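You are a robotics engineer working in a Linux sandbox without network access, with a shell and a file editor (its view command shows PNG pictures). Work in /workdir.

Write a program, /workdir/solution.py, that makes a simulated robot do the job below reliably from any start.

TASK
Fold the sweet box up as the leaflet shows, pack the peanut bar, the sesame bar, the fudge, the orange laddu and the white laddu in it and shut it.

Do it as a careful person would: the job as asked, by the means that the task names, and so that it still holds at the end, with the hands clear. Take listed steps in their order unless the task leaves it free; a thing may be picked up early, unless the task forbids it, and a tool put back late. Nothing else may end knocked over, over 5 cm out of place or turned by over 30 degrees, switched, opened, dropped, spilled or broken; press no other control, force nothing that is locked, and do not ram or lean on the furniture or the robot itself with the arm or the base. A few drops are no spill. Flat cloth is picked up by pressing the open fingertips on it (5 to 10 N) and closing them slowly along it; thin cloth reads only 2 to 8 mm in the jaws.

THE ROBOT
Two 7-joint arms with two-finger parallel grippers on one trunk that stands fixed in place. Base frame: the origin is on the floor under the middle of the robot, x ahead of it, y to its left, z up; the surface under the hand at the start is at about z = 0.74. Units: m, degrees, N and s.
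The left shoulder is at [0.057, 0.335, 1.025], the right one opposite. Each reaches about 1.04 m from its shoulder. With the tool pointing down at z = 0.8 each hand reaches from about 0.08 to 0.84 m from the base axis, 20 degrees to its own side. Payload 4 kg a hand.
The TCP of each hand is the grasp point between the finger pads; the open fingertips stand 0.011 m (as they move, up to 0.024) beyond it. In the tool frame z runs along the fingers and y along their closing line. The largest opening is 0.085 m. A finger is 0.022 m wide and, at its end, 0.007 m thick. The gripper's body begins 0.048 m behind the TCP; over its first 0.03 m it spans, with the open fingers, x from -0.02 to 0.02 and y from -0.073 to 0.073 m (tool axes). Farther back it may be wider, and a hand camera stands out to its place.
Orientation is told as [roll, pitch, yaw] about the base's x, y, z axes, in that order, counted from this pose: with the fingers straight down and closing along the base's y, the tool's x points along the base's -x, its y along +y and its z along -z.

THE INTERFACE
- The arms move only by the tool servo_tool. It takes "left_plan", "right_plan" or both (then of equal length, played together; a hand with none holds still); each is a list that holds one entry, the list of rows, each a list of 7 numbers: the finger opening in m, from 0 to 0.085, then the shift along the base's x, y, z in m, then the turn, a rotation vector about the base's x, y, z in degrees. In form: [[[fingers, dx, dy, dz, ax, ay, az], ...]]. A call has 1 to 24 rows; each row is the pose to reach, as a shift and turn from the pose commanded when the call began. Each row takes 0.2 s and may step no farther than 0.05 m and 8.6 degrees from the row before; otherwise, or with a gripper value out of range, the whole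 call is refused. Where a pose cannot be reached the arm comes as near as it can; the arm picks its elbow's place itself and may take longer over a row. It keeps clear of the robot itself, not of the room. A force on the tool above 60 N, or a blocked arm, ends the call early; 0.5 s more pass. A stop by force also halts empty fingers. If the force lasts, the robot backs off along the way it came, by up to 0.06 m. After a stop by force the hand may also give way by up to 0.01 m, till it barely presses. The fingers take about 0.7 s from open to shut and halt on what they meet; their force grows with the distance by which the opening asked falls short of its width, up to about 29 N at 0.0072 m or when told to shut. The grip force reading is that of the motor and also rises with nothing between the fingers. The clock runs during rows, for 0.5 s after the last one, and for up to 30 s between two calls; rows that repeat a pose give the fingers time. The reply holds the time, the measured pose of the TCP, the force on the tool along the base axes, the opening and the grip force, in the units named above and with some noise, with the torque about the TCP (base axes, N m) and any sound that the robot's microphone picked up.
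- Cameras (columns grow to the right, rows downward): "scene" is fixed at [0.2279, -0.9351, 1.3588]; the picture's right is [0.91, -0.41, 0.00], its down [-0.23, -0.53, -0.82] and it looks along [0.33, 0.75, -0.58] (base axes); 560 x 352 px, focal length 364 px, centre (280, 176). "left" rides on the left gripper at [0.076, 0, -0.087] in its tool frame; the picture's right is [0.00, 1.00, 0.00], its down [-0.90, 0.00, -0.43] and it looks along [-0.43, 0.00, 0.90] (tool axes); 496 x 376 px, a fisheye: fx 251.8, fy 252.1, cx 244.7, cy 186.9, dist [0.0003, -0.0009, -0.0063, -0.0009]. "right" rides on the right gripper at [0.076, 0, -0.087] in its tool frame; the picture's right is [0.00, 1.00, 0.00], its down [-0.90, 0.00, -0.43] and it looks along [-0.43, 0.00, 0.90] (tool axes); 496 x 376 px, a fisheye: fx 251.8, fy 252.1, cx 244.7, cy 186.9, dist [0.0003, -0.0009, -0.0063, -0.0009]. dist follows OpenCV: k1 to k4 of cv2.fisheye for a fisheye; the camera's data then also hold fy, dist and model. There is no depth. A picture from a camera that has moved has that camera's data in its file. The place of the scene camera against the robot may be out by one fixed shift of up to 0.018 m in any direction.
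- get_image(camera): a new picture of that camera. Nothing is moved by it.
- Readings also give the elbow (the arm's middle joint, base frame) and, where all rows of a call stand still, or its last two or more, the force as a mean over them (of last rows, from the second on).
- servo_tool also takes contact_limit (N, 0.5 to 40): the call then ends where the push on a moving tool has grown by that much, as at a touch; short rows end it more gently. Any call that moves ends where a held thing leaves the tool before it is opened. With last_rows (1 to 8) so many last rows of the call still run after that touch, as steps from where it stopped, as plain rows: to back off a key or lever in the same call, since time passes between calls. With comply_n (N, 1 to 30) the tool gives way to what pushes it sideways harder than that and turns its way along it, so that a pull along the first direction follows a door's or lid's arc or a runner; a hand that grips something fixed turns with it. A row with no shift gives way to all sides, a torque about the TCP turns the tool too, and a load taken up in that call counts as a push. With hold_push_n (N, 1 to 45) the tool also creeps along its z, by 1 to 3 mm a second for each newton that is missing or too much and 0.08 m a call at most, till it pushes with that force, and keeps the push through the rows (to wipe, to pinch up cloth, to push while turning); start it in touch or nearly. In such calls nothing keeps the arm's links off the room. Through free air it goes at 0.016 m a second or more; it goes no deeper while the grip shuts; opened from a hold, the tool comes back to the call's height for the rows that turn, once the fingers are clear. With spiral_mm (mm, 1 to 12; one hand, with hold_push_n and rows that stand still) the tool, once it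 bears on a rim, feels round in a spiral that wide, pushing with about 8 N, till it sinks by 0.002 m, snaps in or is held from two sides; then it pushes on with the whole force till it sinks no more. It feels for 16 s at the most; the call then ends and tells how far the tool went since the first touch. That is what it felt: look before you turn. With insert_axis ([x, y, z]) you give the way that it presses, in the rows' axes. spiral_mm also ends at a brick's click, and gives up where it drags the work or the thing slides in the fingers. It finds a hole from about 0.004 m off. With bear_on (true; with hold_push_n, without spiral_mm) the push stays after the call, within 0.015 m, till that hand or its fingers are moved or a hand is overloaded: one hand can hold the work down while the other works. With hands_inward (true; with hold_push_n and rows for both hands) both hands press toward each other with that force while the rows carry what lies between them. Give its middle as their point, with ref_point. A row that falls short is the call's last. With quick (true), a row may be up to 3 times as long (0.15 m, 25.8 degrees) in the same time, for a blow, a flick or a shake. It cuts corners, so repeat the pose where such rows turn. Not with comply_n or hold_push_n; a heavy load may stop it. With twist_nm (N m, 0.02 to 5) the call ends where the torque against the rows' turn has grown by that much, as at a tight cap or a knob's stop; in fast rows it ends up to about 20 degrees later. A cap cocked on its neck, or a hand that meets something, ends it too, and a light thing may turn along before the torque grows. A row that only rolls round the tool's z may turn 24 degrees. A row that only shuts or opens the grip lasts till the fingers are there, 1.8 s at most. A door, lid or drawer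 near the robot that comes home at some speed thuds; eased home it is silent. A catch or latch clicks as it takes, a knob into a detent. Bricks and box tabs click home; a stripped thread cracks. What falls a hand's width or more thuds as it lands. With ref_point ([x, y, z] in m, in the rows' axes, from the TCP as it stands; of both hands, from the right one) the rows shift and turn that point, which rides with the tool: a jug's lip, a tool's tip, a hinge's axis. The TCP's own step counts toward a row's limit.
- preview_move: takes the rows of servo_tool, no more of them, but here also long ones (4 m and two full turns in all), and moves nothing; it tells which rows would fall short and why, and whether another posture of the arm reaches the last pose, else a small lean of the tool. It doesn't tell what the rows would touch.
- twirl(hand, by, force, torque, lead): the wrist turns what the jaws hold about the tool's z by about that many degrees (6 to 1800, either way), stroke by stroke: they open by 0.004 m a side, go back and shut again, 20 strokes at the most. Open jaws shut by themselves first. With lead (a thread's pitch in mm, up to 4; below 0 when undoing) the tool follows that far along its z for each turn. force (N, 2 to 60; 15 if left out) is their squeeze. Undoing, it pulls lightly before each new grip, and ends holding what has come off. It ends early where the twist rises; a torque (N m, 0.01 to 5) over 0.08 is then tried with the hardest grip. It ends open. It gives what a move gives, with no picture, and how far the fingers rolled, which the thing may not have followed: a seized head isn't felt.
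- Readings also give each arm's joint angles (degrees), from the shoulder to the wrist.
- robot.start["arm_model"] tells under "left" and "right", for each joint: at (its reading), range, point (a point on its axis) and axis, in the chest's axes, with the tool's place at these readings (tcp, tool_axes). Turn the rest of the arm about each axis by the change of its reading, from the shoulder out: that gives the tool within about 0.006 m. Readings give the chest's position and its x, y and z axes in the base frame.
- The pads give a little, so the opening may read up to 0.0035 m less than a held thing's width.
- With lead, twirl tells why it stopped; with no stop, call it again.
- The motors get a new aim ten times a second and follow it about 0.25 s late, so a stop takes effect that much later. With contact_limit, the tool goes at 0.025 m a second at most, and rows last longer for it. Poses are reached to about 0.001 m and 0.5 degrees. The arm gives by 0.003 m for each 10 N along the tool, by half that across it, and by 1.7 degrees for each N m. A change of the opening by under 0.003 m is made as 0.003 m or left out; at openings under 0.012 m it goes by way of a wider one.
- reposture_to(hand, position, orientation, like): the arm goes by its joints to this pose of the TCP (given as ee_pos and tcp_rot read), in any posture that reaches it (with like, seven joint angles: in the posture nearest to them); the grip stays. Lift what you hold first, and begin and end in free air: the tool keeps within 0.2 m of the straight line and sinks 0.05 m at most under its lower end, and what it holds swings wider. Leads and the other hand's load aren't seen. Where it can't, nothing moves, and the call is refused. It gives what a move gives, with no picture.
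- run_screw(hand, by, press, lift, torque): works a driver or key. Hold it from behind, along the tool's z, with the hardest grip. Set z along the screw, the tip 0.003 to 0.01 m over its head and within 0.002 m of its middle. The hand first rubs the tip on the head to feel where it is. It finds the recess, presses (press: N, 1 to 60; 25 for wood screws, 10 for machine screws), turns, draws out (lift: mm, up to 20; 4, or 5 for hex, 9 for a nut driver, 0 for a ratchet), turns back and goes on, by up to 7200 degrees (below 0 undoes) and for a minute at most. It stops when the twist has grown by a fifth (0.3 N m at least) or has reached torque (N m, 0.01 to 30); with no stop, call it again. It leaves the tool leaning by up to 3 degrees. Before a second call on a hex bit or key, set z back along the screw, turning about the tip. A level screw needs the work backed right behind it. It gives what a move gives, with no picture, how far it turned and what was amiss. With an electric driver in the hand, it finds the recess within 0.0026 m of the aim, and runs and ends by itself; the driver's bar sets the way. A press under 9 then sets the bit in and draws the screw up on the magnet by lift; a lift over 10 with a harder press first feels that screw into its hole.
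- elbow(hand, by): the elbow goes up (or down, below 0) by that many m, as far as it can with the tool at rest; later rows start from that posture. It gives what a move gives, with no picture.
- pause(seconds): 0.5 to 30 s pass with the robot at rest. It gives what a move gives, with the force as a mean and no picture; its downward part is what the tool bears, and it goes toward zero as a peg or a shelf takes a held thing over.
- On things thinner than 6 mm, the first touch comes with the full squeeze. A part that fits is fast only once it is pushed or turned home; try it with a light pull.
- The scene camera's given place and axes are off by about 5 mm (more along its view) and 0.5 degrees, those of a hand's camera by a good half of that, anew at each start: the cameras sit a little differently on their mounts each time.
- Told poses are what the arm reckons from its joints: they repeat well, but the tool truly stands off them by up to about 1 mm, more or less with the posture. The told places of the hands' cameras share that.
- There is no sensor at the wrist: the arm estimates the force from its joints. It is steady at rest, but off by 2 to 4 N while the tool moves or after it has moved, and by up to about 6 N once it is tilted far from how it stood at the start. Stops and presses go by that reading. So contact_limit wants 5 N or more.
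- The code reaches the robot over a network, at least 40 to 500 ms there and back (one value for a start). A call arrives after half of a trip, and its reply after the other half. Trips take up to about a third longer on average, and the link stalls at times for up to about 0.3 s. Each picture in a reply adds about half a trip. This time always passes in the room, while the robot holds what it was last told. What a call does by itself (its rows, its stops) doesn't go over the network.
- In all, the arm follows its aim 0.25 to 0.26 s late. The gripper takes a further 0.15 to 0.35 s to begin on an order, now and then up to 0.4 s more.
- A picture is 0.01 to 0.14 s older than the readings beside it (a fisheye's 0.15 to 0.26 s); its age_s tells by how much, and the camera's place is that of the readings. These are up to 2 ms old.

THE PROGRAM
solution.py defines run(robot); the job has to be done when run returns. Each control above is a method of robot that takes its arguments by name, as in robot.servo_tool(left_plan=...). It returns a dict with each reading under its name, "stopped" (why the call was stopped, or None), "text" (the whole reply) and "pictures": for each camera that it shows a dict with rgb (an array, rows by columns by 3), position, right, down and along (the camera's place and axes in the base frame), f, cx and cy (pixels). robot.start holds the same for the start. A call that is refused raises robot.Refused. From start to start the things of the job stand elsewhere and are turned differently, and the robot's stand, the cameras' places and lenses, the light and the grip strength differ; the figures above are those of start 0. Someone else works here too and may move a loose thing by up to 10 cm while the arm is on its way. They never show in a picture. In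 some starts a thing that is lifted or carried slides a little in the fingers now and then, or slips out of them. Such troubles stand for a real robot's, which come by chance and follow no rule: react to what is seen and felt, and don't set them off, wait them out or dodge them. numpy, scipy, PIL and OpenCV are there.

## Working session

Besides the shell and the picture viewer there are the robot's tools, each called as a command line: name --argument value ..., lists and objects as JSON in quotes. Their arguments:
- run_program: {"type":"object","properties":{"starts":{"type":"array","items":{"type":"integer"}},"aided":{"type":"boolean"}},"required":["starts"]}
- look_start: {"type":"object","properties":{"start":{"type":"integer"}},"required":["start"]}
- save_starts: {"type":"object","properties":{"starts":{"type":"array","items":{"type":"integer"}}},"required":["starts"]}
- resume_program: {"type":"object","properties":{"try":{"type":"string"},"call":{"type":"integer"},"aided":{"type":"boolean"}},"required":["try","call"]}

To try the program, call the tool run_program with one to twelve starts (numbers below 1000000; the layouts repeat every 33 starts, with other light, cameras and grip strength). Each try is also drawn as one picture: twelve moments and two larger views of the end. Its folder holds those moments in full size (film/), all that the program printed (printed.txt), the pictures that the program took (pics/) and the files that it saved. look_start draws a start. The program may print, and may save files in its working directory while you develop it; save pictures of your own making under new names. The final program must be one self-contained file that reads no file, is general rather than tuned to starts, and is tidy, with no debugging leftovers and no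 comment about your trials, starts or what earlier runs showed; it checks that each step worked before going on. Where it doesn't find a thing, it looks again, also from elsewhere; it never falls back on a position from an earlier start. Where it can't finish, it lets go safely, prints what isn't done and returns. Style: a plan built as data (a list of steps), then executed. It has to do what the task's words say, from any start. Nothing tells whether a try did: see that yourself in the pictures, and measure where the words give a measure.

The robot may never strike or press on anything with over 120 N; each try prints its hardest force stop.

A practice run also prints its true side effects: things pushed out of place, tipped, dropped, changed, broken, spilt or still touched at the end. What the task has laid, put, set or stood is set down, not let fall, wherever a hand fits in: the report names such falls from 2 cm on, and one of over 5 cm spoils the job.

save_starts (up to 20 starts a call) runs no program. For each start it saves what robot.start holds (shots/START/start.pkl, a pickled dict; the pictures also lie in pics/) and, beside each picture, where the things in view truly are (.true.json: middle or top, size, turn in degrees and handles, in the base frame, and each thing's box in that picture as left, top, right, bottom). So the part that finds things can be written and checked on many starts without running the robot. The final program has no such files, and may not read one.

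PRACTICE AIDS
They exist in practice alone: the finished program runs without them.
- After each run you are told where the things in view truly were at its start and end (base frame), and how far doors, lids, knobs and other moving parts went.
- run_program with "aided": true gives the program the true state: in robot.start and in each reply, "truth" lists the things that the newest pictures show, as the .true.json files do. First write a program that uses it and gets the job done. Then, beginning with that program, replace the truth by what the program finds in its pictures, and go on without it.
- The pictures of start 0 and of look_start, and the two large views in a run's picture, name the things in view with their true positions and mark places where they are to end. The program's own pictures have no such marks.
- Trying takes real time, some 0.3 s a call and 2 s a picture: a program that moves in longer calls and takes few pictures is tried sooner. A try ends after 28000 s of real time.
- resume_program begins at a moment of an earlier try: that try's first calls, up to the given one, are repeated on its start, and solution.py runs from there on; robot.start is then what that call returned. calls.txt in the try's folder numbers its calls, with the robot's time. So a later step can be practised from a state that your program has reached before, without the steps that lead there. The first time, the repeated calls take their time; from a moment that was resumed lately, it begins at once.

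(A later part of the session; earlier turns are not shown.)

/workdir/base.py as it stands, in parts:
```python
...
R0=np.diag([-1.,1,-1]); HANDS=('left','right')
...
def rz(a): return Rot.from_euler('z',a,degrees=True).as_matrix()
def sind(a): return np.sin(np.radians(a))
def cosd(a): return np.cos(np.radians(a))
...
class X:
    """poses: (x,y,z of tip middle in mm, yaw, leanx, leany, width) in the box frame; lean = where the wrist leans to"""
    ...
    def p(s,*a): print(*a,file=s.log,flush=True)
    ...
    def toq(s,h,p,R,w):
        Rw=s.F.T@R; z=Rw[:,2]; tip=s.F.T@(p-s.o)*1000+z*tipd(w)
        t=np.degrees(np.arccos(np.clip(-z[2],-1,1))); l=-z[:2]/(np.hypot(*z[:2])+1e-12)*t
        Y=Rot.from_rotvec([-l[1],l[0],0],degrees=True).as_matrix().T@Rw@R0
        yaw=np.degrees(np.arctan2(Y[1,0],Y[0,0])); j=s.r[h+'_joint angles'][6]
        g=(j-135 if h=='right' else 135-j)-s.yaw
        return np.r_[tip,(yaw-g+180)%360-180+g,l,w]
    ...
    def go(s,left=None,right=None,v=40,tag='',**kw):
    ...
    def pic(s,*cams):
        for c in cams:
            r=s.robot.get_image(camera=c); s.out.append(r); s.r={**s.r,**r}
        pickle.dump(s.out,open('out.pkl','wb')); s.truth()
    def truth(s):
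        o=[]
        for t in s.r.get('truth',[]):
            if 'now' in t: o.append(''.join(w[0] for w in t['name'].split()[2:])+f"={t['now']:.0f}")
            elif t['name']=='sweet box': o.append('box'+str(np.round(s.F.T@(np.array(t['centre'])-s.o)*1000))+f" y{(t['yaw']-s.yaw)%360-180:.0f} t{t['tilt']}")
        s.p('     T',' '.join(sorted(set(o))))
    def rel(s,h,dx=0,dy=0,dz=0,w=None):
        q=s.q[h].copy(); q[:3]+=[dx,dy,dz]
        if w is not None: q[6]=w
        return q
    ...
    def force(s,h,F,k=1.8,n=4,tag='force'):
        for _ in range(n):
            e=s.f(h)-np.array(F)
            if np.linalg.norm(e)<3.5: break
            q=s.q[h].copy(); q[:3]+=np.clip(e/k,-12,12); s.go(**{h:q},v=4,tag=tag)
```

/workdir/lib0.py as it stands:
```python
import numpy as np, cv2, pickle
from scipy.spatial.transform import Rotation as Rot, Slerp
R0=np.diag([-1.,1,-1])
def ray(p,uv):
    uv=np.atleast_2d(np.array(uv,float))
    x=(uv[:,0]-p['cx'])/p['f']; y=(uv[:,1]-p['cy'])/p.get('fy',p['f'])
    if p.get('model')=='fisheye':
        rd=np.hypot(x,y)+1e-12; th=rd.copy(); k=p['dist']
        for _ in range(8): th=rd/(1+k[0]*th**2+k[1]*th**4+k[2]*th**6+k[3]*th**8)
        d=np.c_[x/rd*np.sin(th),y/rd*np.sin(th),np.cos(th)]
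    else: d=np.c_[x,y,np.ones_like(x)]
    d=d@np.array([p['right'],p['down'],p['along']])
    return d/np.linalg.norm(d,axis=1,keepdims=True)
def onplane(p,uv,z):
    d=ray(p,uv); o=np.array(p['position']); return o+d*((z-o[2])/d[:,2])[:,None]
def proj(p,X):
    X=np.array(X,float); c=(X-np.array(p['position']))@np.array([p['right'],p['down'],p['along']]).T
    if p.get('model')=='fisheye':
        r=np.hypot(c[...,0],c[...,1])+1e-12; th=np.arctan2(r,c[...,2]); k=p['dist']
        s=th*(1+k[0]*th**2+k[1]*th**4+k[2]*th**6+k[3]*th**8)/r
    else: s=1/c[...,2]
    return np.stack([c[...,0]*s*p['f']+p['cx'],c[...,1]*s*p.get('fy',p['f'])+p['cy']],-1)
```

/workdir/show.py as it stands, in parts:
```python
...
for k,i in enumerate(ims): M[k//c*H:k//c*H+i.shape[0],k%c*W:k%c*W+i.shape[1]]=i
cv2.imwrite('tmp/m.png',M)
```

resume_program --try "013_start0" --call 21 --aided true

```text
start 0: the program ran to its end; ended at 45 s after 10 calls; force stops 0; side effects: wj box is still touched; picture: runs/014_start0/film.png
truly, at the start (base frame, m): sweet box middle [0.576, -0.261, 0.741], turned -168.0 degrees; peanut bar middle [0.748, 0.195, 0.75], turned -121.0 degrees; sweet box inside top [0.576, -0.262, 0.743], turned -168.0 degrees; sesame bar middle [0.549, 0.277, 0.75], turned 161.0 degrees; fudge middle [0.521, 0.137, 0.751], turned 123.0 degrees; orange laddu middle [0.523, 0.026, 0.756], turned -5.0 degrees; white laddu middle [0.687, 0.113, 0.756], turned 163.0 degrees; sweet box front wall middle [0.551, -0.141, 0.741], turned to -0.0 degrees (shut 90.0, open 0.0); sweet box right front ear middle [0.437, -0.165, 0.741], turned to -0.0 degrees (shut 90.0, open 0.0); sweet box wall top middle [0.545, -0.113, 0.741], turned to -0.0 degrees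 (shut 90.0, open 0.0); sweet box right side middle [0.461, -0.285, 0.741], turned to 0.0 degrees (shut 90.0, open 0.0); sweet box inner wall middle [0.539, -0.085, 0.741], turned to 0.0 degrees (shut 90.0, open 0.0); sweet box left front ear middle [0.666, -0.117, 0.741], turned to -0.0 degrees (shut 90.0, open 0.0); sweet box left side middle [0.691, -0.237, 0.741], turned to 0.0 degrees (shut 90.0, open 0.0); sweet box back wall middle [0.601, -0.38, 0.741], turned to -0.0 degrees (shut 90.0, open 0.0); sweet box right back ear middle [0.486, -0.404, 0.741], turned to 0.0 degrees (shut 90.0, open 0.0)
truly, at the end (base frame, m): sweet box middle [0.577, -0.261, 0.741], turned -168.0 degrees; peanut bar middle [0.748, 0.195, 0.75], turned -121.0 degrees; sweet box inside top [0.577, -0.262, 0.743], turned -168.0 degrees; sesame bar middle [0.549, 0.277, 0.75], turned 161.0 degrees; fudge middle [0.521, 0.137, 0.751], turned 123.0 degrees; orange laddu middle [0.523, 0.026, 0.756], turned -5.0 degrees; white laddu middle [0.687, 0.113, 0.756], turned 163.0 degrees; sweet box right side middle [0.486, -0.28, 0.767], turned to 86.3 degrees (shut 90.0, open 0.0); sweet box front wall middle [0.552, -0.141, 0.742], turned to 0.0 degrees (shut 90.0, open 0.0); sweet box right front ear middle [0.444, -0.17, 0.766], turned to -38.7 degrees (shut 90.0, open 0.0); sweet box left side middle [0.692, -0.237, 0.742], turned to 0.0 degrees (shut 90.0, open 0.0); sweet box wall top middle [0.546, -0.113, 0.742], turned to -0.0 degrees (shut 90.0, open 0.0); sweet box left front ear middle [0.667, -0.117, 0.742], turned to 0.0 degrees (shut 90.0, open 0.0); sweet box right back ear middle [0.492, -0.396, 0.766], turned to -38.7 degrees (shut 90.0, open 0.0); sweet box inner wall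 middle [0.54, -0.085, 0.742], turned to -0.0 degrees (shut 90.0, open 0.0); sweet box back wall middle [0.602, -0.38, 0.742], turned to 0.0 degrees (shut 90.0, open 0.0)
truly, parts that move: sweet box front wall turns from 90 (shut) to 0 (open) degrees: -0 at the start, -0 to 0.1 on the way, 0 at the end; sweet box right front ear turns from 90 (shut) to 0 (open) degrees: -0 at the start, -78.8 to -0 on the way, -38.7 at the end; sweet box wall top turns from 90 (shut) to 0 (open) degrees: -0 at the start, -0 to -0 on the way, -0 at the end; sweet box right side turns from 90 (shut) to 0 (open) degrees: 0 at the start, 0 to 162.2 on the way, 86.3 at the end; sweet box inner wall turns from 90 (shut) to 0 (open) degrees: 0 at the start, 0 to 0 on the way, -0 at the end; sweet box left front ear turns from 90 (shut) to 0 (open) degrees: -0 at the start, -0 to -0 on the way, 0 at the end; sweet box left side turns from 90 (shut) to 0 (open) degrees: 0 at the start, 0 to 0 on the way, 0 at the end; sweet box back wall turns from 90 (shut) to 0 (open) degrees: -0 at the start, -0 to -0 on the way, 0 at the end
```

```bash
cd /workdir; ./lg
```

```text
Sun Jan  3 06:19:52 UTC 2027
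## /workdir/runs/014_start0
force t=30 L 21.7 20.5 7.2 |90 4 27 w0.0 fl(5 -4 23) fr(2 -2 0)
force t=31 L 21.7 20.5 7.1 |90 4 26 w0.0 fl(4 -1 23) fr(2 -2 0)
     T box[ 1. -1.  1.] y0 t0 rs=42
p150 t=34 fl(4 -1 22) R -69.1 19.0 28.3 |0 0 0 w85.7 fr(-9 -1 11)
     T box[ 1. -1.  1.] y0 t0 rbe=-12 rfe=-12 rs=142
free t=36 fl(4 -1 22) R -124.2 19.6 37.1 |0 0 0 w85.1 fr(1 -1 -1)
     T box[ 1. -1.  1.] y0 t0 rbe=-4 rfe=-4 rs=72
p165 t=38 fl(4 -2 22) R -66.1 19.5 23.6 |0 0 0 w85.7 fr(-18 -2 25)
     T box[ 1. -1.  1.] y0 t0 rbe=-30 rfe=-30 rs=149
free t=40 fl(4 -1 22) R -123.8 19.8 36.5 |0 0 0 w85.1 fr(2 -1 1)
     T box[ 1. -1.  1.] y0 t0 rbe=-23 rfe=-23 rs=79
p185 t=42 fl(5 -2 21) R -61.5 19.6 14.5 |0 -1 0 w85.7 fr(-17 -1 36)
     T box[ 1. -1.  1.] y0 t0 rbe=-79 rfe=-79 rs=162
free t=44 fl(4 -1 22) R -120.1 19.1 38.8 |0 0 0 w85.1 fr(1 0 0)
     T box[ 1. -1.  1.] y0 t0 rbe=-39 rfe=-39 rs=86
     T box[ 1. -1.  1.] y0 t0 rbe=-39 rfe=-39 rs=86
```

```bash
cd /workdir
python3 - <<'E'
from lib0 import *
ims=[]
s=230
Y,Xg=np.meshgrid(np.arange(0.55,-0.85,-1/s),np.arange(1.1,0.2,-1/s))
P=np.stack([Xg,Y,0*Y+0.74],-1)
for i in range(33):
    st=pickle.load(open(f'shots/{i}/start.pkl','rb')); p=st['pictures']['scene']
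    uv=proj(p,P).astype(np.float32); im=cv2.remap(p['rgb'],uv[...,0],uv[...,1],cv2.INTER_LINEAR).copy()
    for y,c in ((0.33,(255,0,0)),(-0.33,(0,255,0))): cv2.circle(im,(int((0.55-y)*s),int((1.1-0.06)*s)),int(0.72*s),c,1)
    cv2.putText(im,str(i),(3,14),0,0.5,(0,255,255),1); ims.append(im)
ims+= [ims[0]*0]*2
cv2.imwrite('tmp/m.png',np.vstack([np.hstack(ims[k:k+5]) for k in range(0,35,5)])[...,::-1])
E
```

```text
(no output)
```

View /workdir/tmp/m.png

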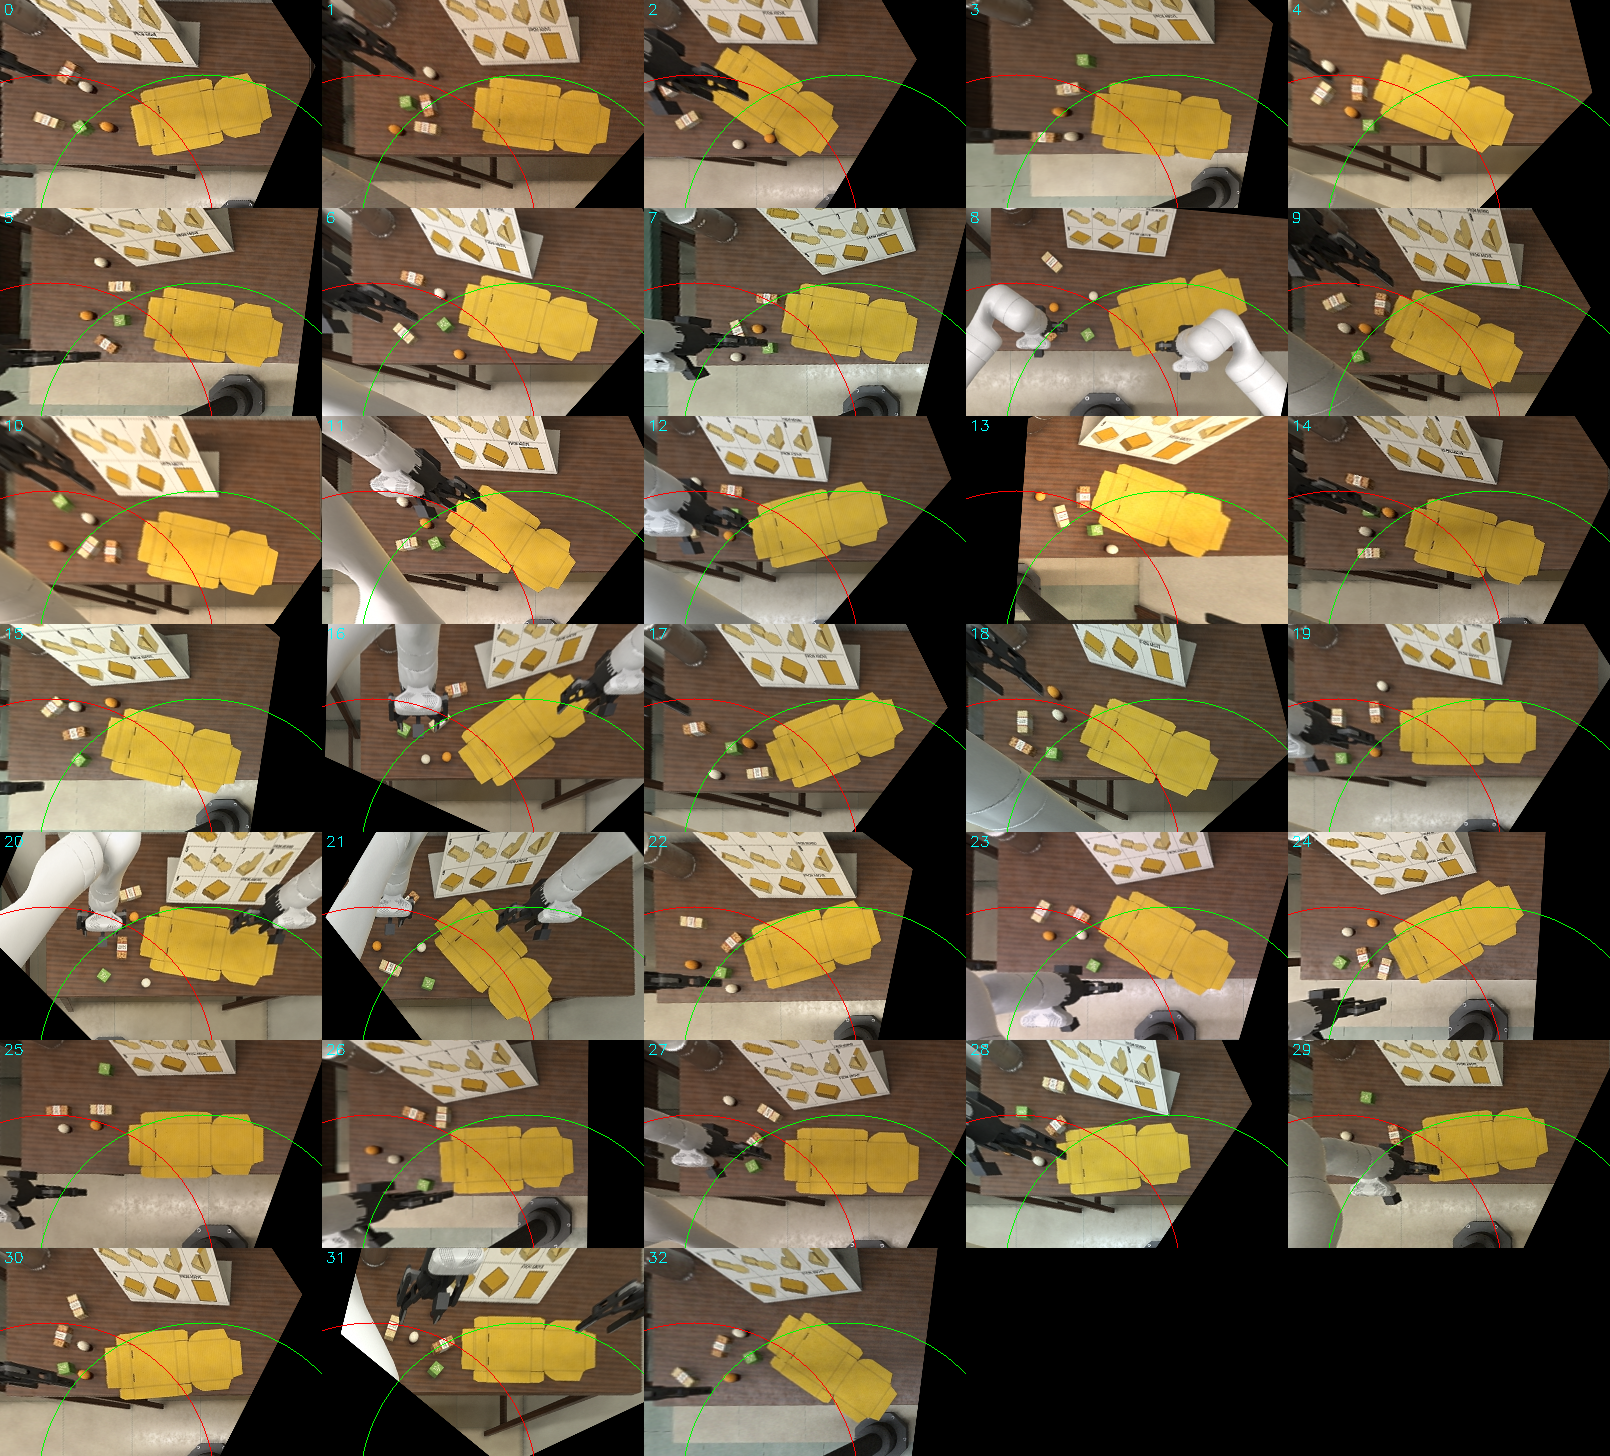

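```bash
cd /workdir
cat > box.py <<'E'
# name: parent, hinge point (flat), outward direction, outline
def _m(P): return [(-x,y) for x,y in P]
def _f(P): return [(x,-y) for x,y in P]
def _s(P): return P+_m(P)[::-1]
_side=[(91.5,-93.3),(142.7,-93.3),(142.7,93.3),(91.5,93.3)]
_ear=[(94.5,93.3),(140.5,93.3),(140.5,133),(130,152.5),(94.5,152.5)]
_wing=[(86.8,-155),(96,-158),(106,-166),(117,-181),(128,-201),(128,-307),(86.8,-323)]
PANELS={'base':(None,(0,0),(1,0),_s([(91.5,-96.6),(91.5,96.6)])),
 'side+':('base',(91.5,0),(1,0),_side),'side-':('base',(-91.5,0),(-1,0),_m(_side)),
 'fear+':('side+',(0,93.3),(0,1),_ear),'fear-':('side-',(0,93.3),(0,1),_m(_ear)),
 'bear+':('side+',(0,-93.3),(0,-1),_f(_ear)),'bear-':('side-',(0,-93.3),(0,-1),_f(_m(_ear))),
 'front':('base',(0,96.6),(0,1),_s([(92.5,96.6),(92.5,147.6)])),
 'top':('front',(0,147.6),(0,1),_s([(89,147.6),(89,154.3)])),
 'inner':('top',(0,154.3),(0,1),_s([(89,154.3),(86.5,202.5),(67,202.5),(64,205.5),(35,205.5),(32,202.5)])),
 'back':('base',(0,-96.6),(0,-1),_s([(90.5,-96.6),(90.5,-147.5)])),
 'lid':('back',(0,-147.5),(0,-1),_s([(86.8,-147.5),(86.8,-330.5)])),
 'wing+':('lid',(86.8,0),(1,0),_wing),'wing-':('lid',(-86.8,0),(-1,0),_m(_wing)),
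 'flap':('lid',(0,-330.5),(0,-1),_s([(81,-330.5),(69,-372.5)]))}
def ptf(name,A):
    par,h,u,_=PANELS[name]
    if par is None: return np.eye(3),np.zeros(3)
    Rp,tp=ptf(par,A); h=np.array([*h,1.5]); R=Rot.from_rotvec(np.array([u[1],-u[0],0.])*A.get(name,0),degrees=True).as_matrix()
    return Rp@R,Rp@(h-R@h)+tp
def ori(o): return Rot.from_rotvec([-o[2],o[1],0],degrees=True).as_matrix()@rz(o[0])@R0
def inpoly(P,pts):
    import cv2
    c=np.array(P,np.float32); return np.array([cv2.pointPolygonTest(c,(float(a),float(b)),False)>=0 for a,b in pts[:,:2]])
def touch(name,A,xy,o,w=0,gap=0):
    """tip pose with the fingers against the outer face of a panel, tip over the flat point xy"""
    R,t=ptf(name,A); G=ori(o)
    pts=np.array([(a,s*(w/2+b),-c) for a in (-11,0,11) for b in (0,6.5) for s in (-1,1) for c in np.arange(0,38,1.)])@(R.T@G).T+[*xy,0]
    m=inpoly(PANELS[name][3],pts); d=pts[m,2].max()
    return np.r_[R@[*xy,-d-gap]+t,o,w]
def paddle(name,L,a,off,yaw,lean=0,depth=9,push=0,w=85,half=11):
    """open hand, narrow finger faces against a panel whose parent lies flat"""
    _,h,u,_=PANELS[name]; u=np.array(u,float); v=np.abs(u[::-1])
    if a<90-lean: c=np.array([L*cosd(a)+1.5*sind(a)-depth*sind(lean),1.5+L*sind(a)-1.5*cosd(a)-depth*cosd(lean)])
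    else: c=np.array([(L-depth)*cosd(a)+1.5*sind(a),1.5+(L-depth)*sind(a)-1.5*cosd(a)])
    c+=[half*cosd(lean)-push,-half*sind(lean)]
    return np.r_[np.array(h)+u*c[0]+v*off,c[1],yaw,u*lean,w]
def twofinger(name,L,off,yaw,pa,za,pb,zb):
    """finger a lies toward +X/+Y of the hinge; p = push past the flat edge"""
    _,h,u,_=PANELS[name]; u=np.array(u,float); v=np.abs(u[::-1])
    turn=np.degrees(np.arctan2(pa-pb,92))*(u[0]*v[1]-u[1]*v[0])
    return np.r_[np.array(h)+u*(L+11-(pa+pb)/2)+v*off,(za+zb)/2,yaw+turn,-v*np.degrees(np.arctan2(za-zb,92)),85]
def reframe(x,frame):
    x.o=np.array([frame[0],frame[1],0.74]); x.yaw=(frame[2]+180)%360-180; x.F=rz(x.yaw)
    for h in HANDS: x.q[h]=x.toq(h,*x.cmd[h],x.q[h][6])
def trueframe(x):
    T={t['name']:t for t in x.r['truth']}; b=T['sweet box']; yaw=b['yaw']-180
    ax=[t['axis'] for n,t in T.items() if n in ('sweet box front wall','sweet box back wall')]
    reframe(x,(*b['centre'][:2],yaw)); x.p('frame',x.o,x.yaw,ax)
LH=(112,-12,30)
def hold(x,h,xy,o,F,w=0):
    z=3+11*sind(np.hypot(o[1],o[2]))
    x.go(**{h:[[*xy,max(x.q[h][2],75),*o,w],[*xy,z+8,*o,w]]})
    x.go(**{h:[*xy,z-F/1.5,*o,w]},v=8,tag='hold'); x.force(h,(0,0,F),n=2)
def up(x,*hs,z=90):
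    x.go(**{h:x.rel(h,dz=z-x.q[h][2]) for h in hs},v=25)
E
cat > mk.sh <<'E'
#!/bin/bash
cat base.py box.py "$@" > solution.py; python3 -m py_compile solution.py
E
cat > e2.py <<'E'
def run(robot):
    x=X(robot); f0=np.r_[x.o[:2],x.yaw]; f1=np.array([0.50,-0.26,0])
    x.go(left=[0,125,70,*LH,0],right=[0,-170,70,0,0,0,0])
    x.go(left=[0,125,15,*LH,0],right=[0,-170,10,0,0,0,0])
    x.go(left=[0,125,2,*LH,0],right=[0,-170,-2,0,0,0,0],v=5,tag='down')
    reframe(x,f1)
    x.go(left=[0,125,2,*LH,0],right=[0,-170,-2,0,0,0,0],v=10,tag='drag'); x.truth()
    up(x,'left','right'); x.pic('right'); trueframe(x)
    hold(x,'left',(35,45),LH,20)
    P=lambda a,**k:paddle('side-',51,a,-15,0,lean=np.interp(a,(20,80),(25,0)),**k)
    q=P(0,push=-15); x.go(right=[q+[0,0,90,0,0,0,0],q],tag='near')
    x.go(right=[P(a,push=np.interp(a,(0,10,40,70),(1,4,4,1))) for a in range(0,91,10)],v=10,tag='90'); x.truth()
    x.go(right=[P(a) for a in range(100,146,15)],v=10,tag='145'); x.truth()
    x.go(right=[P(a) for a in range(130,50,-15)],v=15,tag='back'); x.truth()
    up(x,'left','right')
    x.go(left=[-35,45,75,*LH,0],right=[30,-120,110,-90,0,0,85])
    hold(x,'left',(-35,45),LH,30)
    Q=lambda *a:twofinger('side+',50.5,-5,-180,*a)
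    x.go(right=[Q(-8,100,-16,100),Q(-8,8,-16,8)]); x.pic('right')
    x.go(right=[Q(-5,-1,-13,-1),Q(12,0.5,0,0.5)],v=4,tag='push')
    x.go(right=Q(12,8,0,0),v=2,tag='lift'); x.truth()
    x.go(right=[Q(0,8,12,1),Q(0,6,12,6),Q(9,7,9,7)],v=2,tag='swap'); x.truth()
    P=lambda a,**k:paddle('side+',51,a,-5,-180,**k)
    x.go(right=[P(a,push=np.interp(a,(20,40,70),(7,5,1))) for a in range(20,91,10)],v=10,tag='90'); x.truth()
    x.go(right=[P(a) for a in range(100,146,15)],v=10,tag='145'); x.truth()
    x.go(right=[P(a) for a in range(130,50,-15)],v=15,tag='back'); x.truth()
    up(x,'left','right'); x.pic('scene')
E
./mk.sh e2.py
```

```text
(no output)
```

run_program --starts '[0]' --aided true

```text
start 0: the program ran to its end; ended at 50 s after 30 calls; force stops 0; side effects: none; picture: runs/015_start0/film.png
truly, at the start (base frame, m): sweet box middle [0.576, -0.261, 0.741], turned -168.0 degrees; peanut bar middle [0.748, 0.195, 0.75], turned -121.0 degrees; sweet box inside top [0.576, -0.262, 0.743], turned -168.0 degrees; sesame bar middle [0.549, 0.277, 0.75], turned 161.0 degrees; fudge middle [0.521, 0.137, 0.751], turned 123.0 degrees; orange laddu middle [0.523, 0.026, 0.756], turned -5.0 degrees; white laddu middle [0.687, 0.113, 0.756], turned 163.0 degrees; sweet box front wall middle [0.551, -0.141, 0.741], turned to -0.0 degrees (shut 90.0, open 0.0); sweet box right front ear middle [0.437, -0.165, 0.741], turned to -0.0 degrees (shut 90.0, open 0.0); sweet box wall top middle [0.545, -0.113, 0.741], turned to -0.0 degrees (shut 90.0, open 0.0); sweet box right side middle [0.461, -0.285, 0.741], turned to 0.0 degrees (shut 90.0, open 0.0); sweet box inner wall middle [0.539, -0.085, 0.741], turned to 0.0 degrees (shut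 90.0, open 0.0); sweet box left front ear middle [0.666, -0.117, 0.741], turned to -0.0 degrees (shut 90.0, open 0.0); sweet box left side middle [0.691, -0.237, 0.741], turned to 0.0 degrees (shut 90.0, open 0.0); sweet box back wall middle [0.601, -0.38, 0.741], turned to -0.0 degrees (shut 90.0, open 0.0); sweet box right back ear middle [0.486, -0.404, 0.741], turned to 0.0 degrees (shut 90.0, open 0.0)
truly, at the end (base frame, m): sweet box middle [0.509, -0.261, 0.741], turned -177.0 degrees; peanut bar middle [0.748, 0.195, 0.75], turned -121.0 degrees; sweet box inside top [0.509, -0.263, 0.743], turned -177.0 degrees; sesame bar middle [0.549, 0.277, 0.75], turned 161.0 degrees; fudge middle [0.521, 0.137, 0.751], turned 123.0 degrees; orange laddu middle [0.523, 0.026, 0.756], turned -5.0 degrees; white laddu middle [0.687, 0.113, 0.756], turned 163.0 degrees; sweet box left side middle [0.61, -0.255, 0.765], turned to 67.2 degrees (shut 90.0, open 0.0); sweet box front wall middle [0.502, -0.139, 0.742], turned to 0.0 degrees (shut 90.0, open 0.0); sweet box left back ear middle [0.617, -0.377, 0.765], turned to -0.3 degrees (shut 90.0, open 0.0); sweet box wall top middle [0.501, -0.11, 0.742], turned to 0.1 degrees (shut 90.0, open 0.0); sweet box right front ear middle [0.385, -0.145, 0.742], turned to 0.1 degrees (shut 90.0, open 0.0); sweet box right side middle [0.392, -0.268, 0.742], turned to 0.0 degrees (shut 90.0, open 0.0); sweet box left front ear middle [0.604, -0.133, 0.765], turned to -0.4 degrees (shut 90.0, open 0.0); sweet box inner wall middle [0.499, -0.082, 0.742], turned to -0.0 degrees (shut 90.0, open 0.0); sweet box back wall middle [0.516, -0.383, 0.741], turned to -0.0 degrees (shut 90.0, open 0.0)
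truly, parts that move: sweet box front wall turns from 90 (shut) to 0 (open) degrees: -0 at the start, -0 to 0.1 on the way, 0 at the end; sweet box right front ear turns from 90 (shut) to 0 (open) degrees: -0 at the start, -0 to 0.1 on the way, 0.1 at the end; sweet box wall top turns from 90 (shut) to 0 (open) degrees: -0 at the start, -0 to 0.1 on the way, 0.1 at the end; sweet box right side turns from 90 (shut) to 0 (open) degrees: 0 at the start, 0 to 0 on the way, 0 at the end; sweet box inner wall turns from 90 (shut) to 0 (open) degrees: 0 at the start, 0 to 0 on the way, -0 at the end; sweet box left front ear turns from 90 (shut) to 0 (open) degrees: -0 at the start, -0.4 to -0 on the way, -0.4 at the end; sweet box left side turns from 90 (shut) to 0 (open) degrees: 0 at the start, 0 to 134.4 on the way, 67.2 at the end; sweet box back wall turns from 90 (shut) to 0 (open) degrees: -0 at the start, -0 to -0 on the way, -0 at the end
```

```bash
cd /workdir; ./lg; tail -1 $(ls -d runs/* | tail -1)/calls.txt
```

```text
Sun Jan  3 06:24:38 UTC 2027
## /workdir/runs/015_start0
 t=4 L -0.5 124.5 70.5 |112 -12 30 w0.0 fl(-1 1 0) R -0.7 -170.3 69.8 |0 0 0 w0.0 fr(1 -1 0)
 t=6 L 0.1 125.2 15.3 |112 -12 30 w0.0 fl(-1 0 0) R 0.2 -169.2 9.8 |0 0 0 w0.0 fr(0 0 0)
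down t=7 L -0.0 124.9 8.5 |112 -12 30 w0.0 fl(-2 3 9) R 0.0 -169.6 2.3 |0 0 0 w0.0 fr(-1 -1 8)
drag t=10 L 3.3 123.5 8.4 |112 -13 31 w0.0 fl(2 0 6) R 4.0 -169.4 2.4 |0 -1 0 w0.0 fr(6 -1 8)
     T box[16. -2.  2.] y4 t0
 t=11 L 0.1 124.9 89.9 |112 -12 30 w0.0 fl(-1 0 0) R -0.6 -170.2 90.5 |0 0 0 w0.0 fr(1 -1 -1)
     T box[15. -2.  2.] y4 t0
frame [ 0.515 -0.262  0.74 ] 4.0 [[1.0, 0.07, 0.0], [-1.0, -0.07, 0.0]]
 t=13 L 34.6 45.1 17.2 |112 -12 30 w0.0 fl(-2 0 0) fr(0 -1 0)
hold t=14 L 36.2 43.6 8.3 |112 -12 31 w0.0 fl(-4 7 17) fr(0 -1 0)
force t=15 L 36.2 43.6 8.5 |112 -13 31 w0.0 fl(1 -1 16) fr(0 -1 0)
force t=16 L 36.1 43.7 8.3 |112 -13 31 w0.0 fl(-2 3 20) fr(0 -1 -1)
   !! right hand out of reach, approached as far as the arm can: row 5 (row 5: joint 4 at its end (1 is at the shoulder); short by 0.012 m and 2.0 degrees)
near t=19 fl(-2 3 20) R -132.9 -48.9 81.7 |-1 -19 0 w70.7 fr(2 -1 -1)
   !! right hand out of reach, approached as far as the arm can: row 1 (row 1: joint 4 at its end (1 is at the shoulder); short by 0.009 m and 1.0 degrees)
90 t=20 fl(-2 3 20) R -134.4 -48.0 85.8 |-1 -19 0 w84.8 fr(1 -1 0)
     T box[ 1. -1.  1.] y0 t0
145 t=23 fl(-1 3 20) R -68.9 -15.2 26.9 |0 0 0 w84.8 fr(0 -2 0)
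     T box[ 1. -1.  1.] y0 t0
back t=25 fl(-1 3 20) R -130.8 -15.0 32.2 |0 -11 0 w84.8 fr(1 -1 0)
     T box[ 1. -1.  1.] y0 t0
 t=27 L 33.2 48.9 90.1 |112 -12 30 w0.0 fl(-2 2 0) R -131.0 -15.6 90.3 |0 -11 0 w84.8 fr(1 -1 -1)
 t=30 L -35.3 45.1 75.0 |112 -12 30 w0.0 fl(0 0 0) R 31.1 -120.2 109.3 |-90 0 0 w84.8 fr(0 0 0)
 t=31 L -35.4 44.6 16.9 |112 -12 30 w0.0 fl(0 1 2) fr(1 0 0)
hold t=32 L -34.0 43.3 8.2 |112 -12 31 w0.0 fl(-6 10 25) fr(1 0 0)
force t=33 L -34.1 43.4 8.4 |112 -13 32 w0.0 fl(-2 2 25) fr(1 0 0)
force t=34 L -34.2 43.5 8.4 |112 -13 32 w0.0 fl(-1 1 28) fr(1 0 0)
 t=38 fl(0 1 27) R 165.3 -5.4 8.3 |-175 0 0 w84.8 fr(-1 -2 1)
     T box[ 1. -2.  1.] y0 t0
push t=40 fl(-4 4 31) R 155.0 -6.3 4.4 |-174 -1 0 w84.4 fr(14 0 -1)
lift t=40 fl(-4 4 30) R 153.5 -6.6 5.9 |-174 -1 -5 w84.4 fr(12 -1 -2)
     T box[-4. -3.  1.] y-1 t0 ls=10
swap t=42 fl(-4 4 31) R 147.9 -7.5 7.0 |-181 -1 1 w84.4 fr(7 -2 -3)
     T box[-5. -3.  1.] y-1 t0 ls=12
90 t=44 fl(-4 5 31) R 106.5 -6.3 46.8 |-181 0 0 w85.1 fr(6 -2 2)
     T box[-5. -3.  1.] y-1 t0 ls=82
145 t=46 fl(-4 4 30) R 70.9 -5.2 30.6 |-180 0 0 w85.7 fr(3 -1 6)
     T box[-5. -3.  1.] y-1 t0 ls=134
back t=48 fl(-4 4 30) R 133.1 -5.7 33.6 |-180 0 0 w84.8 fr(1 -1 0)
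     T box[-5. -3.  1.] y-1 t0 ls=67
 t=50 L -39.5 52.5 90.6 |112 -12 30 w0.0 fl(-1 -1 0) R 132.8 -6.1 90.4 |-180 0 0 w84.8 fr(1 0 -3)
     T box[-6.  1.  1.] y-1 t0 ls=67
30 49.7 s get_image
```

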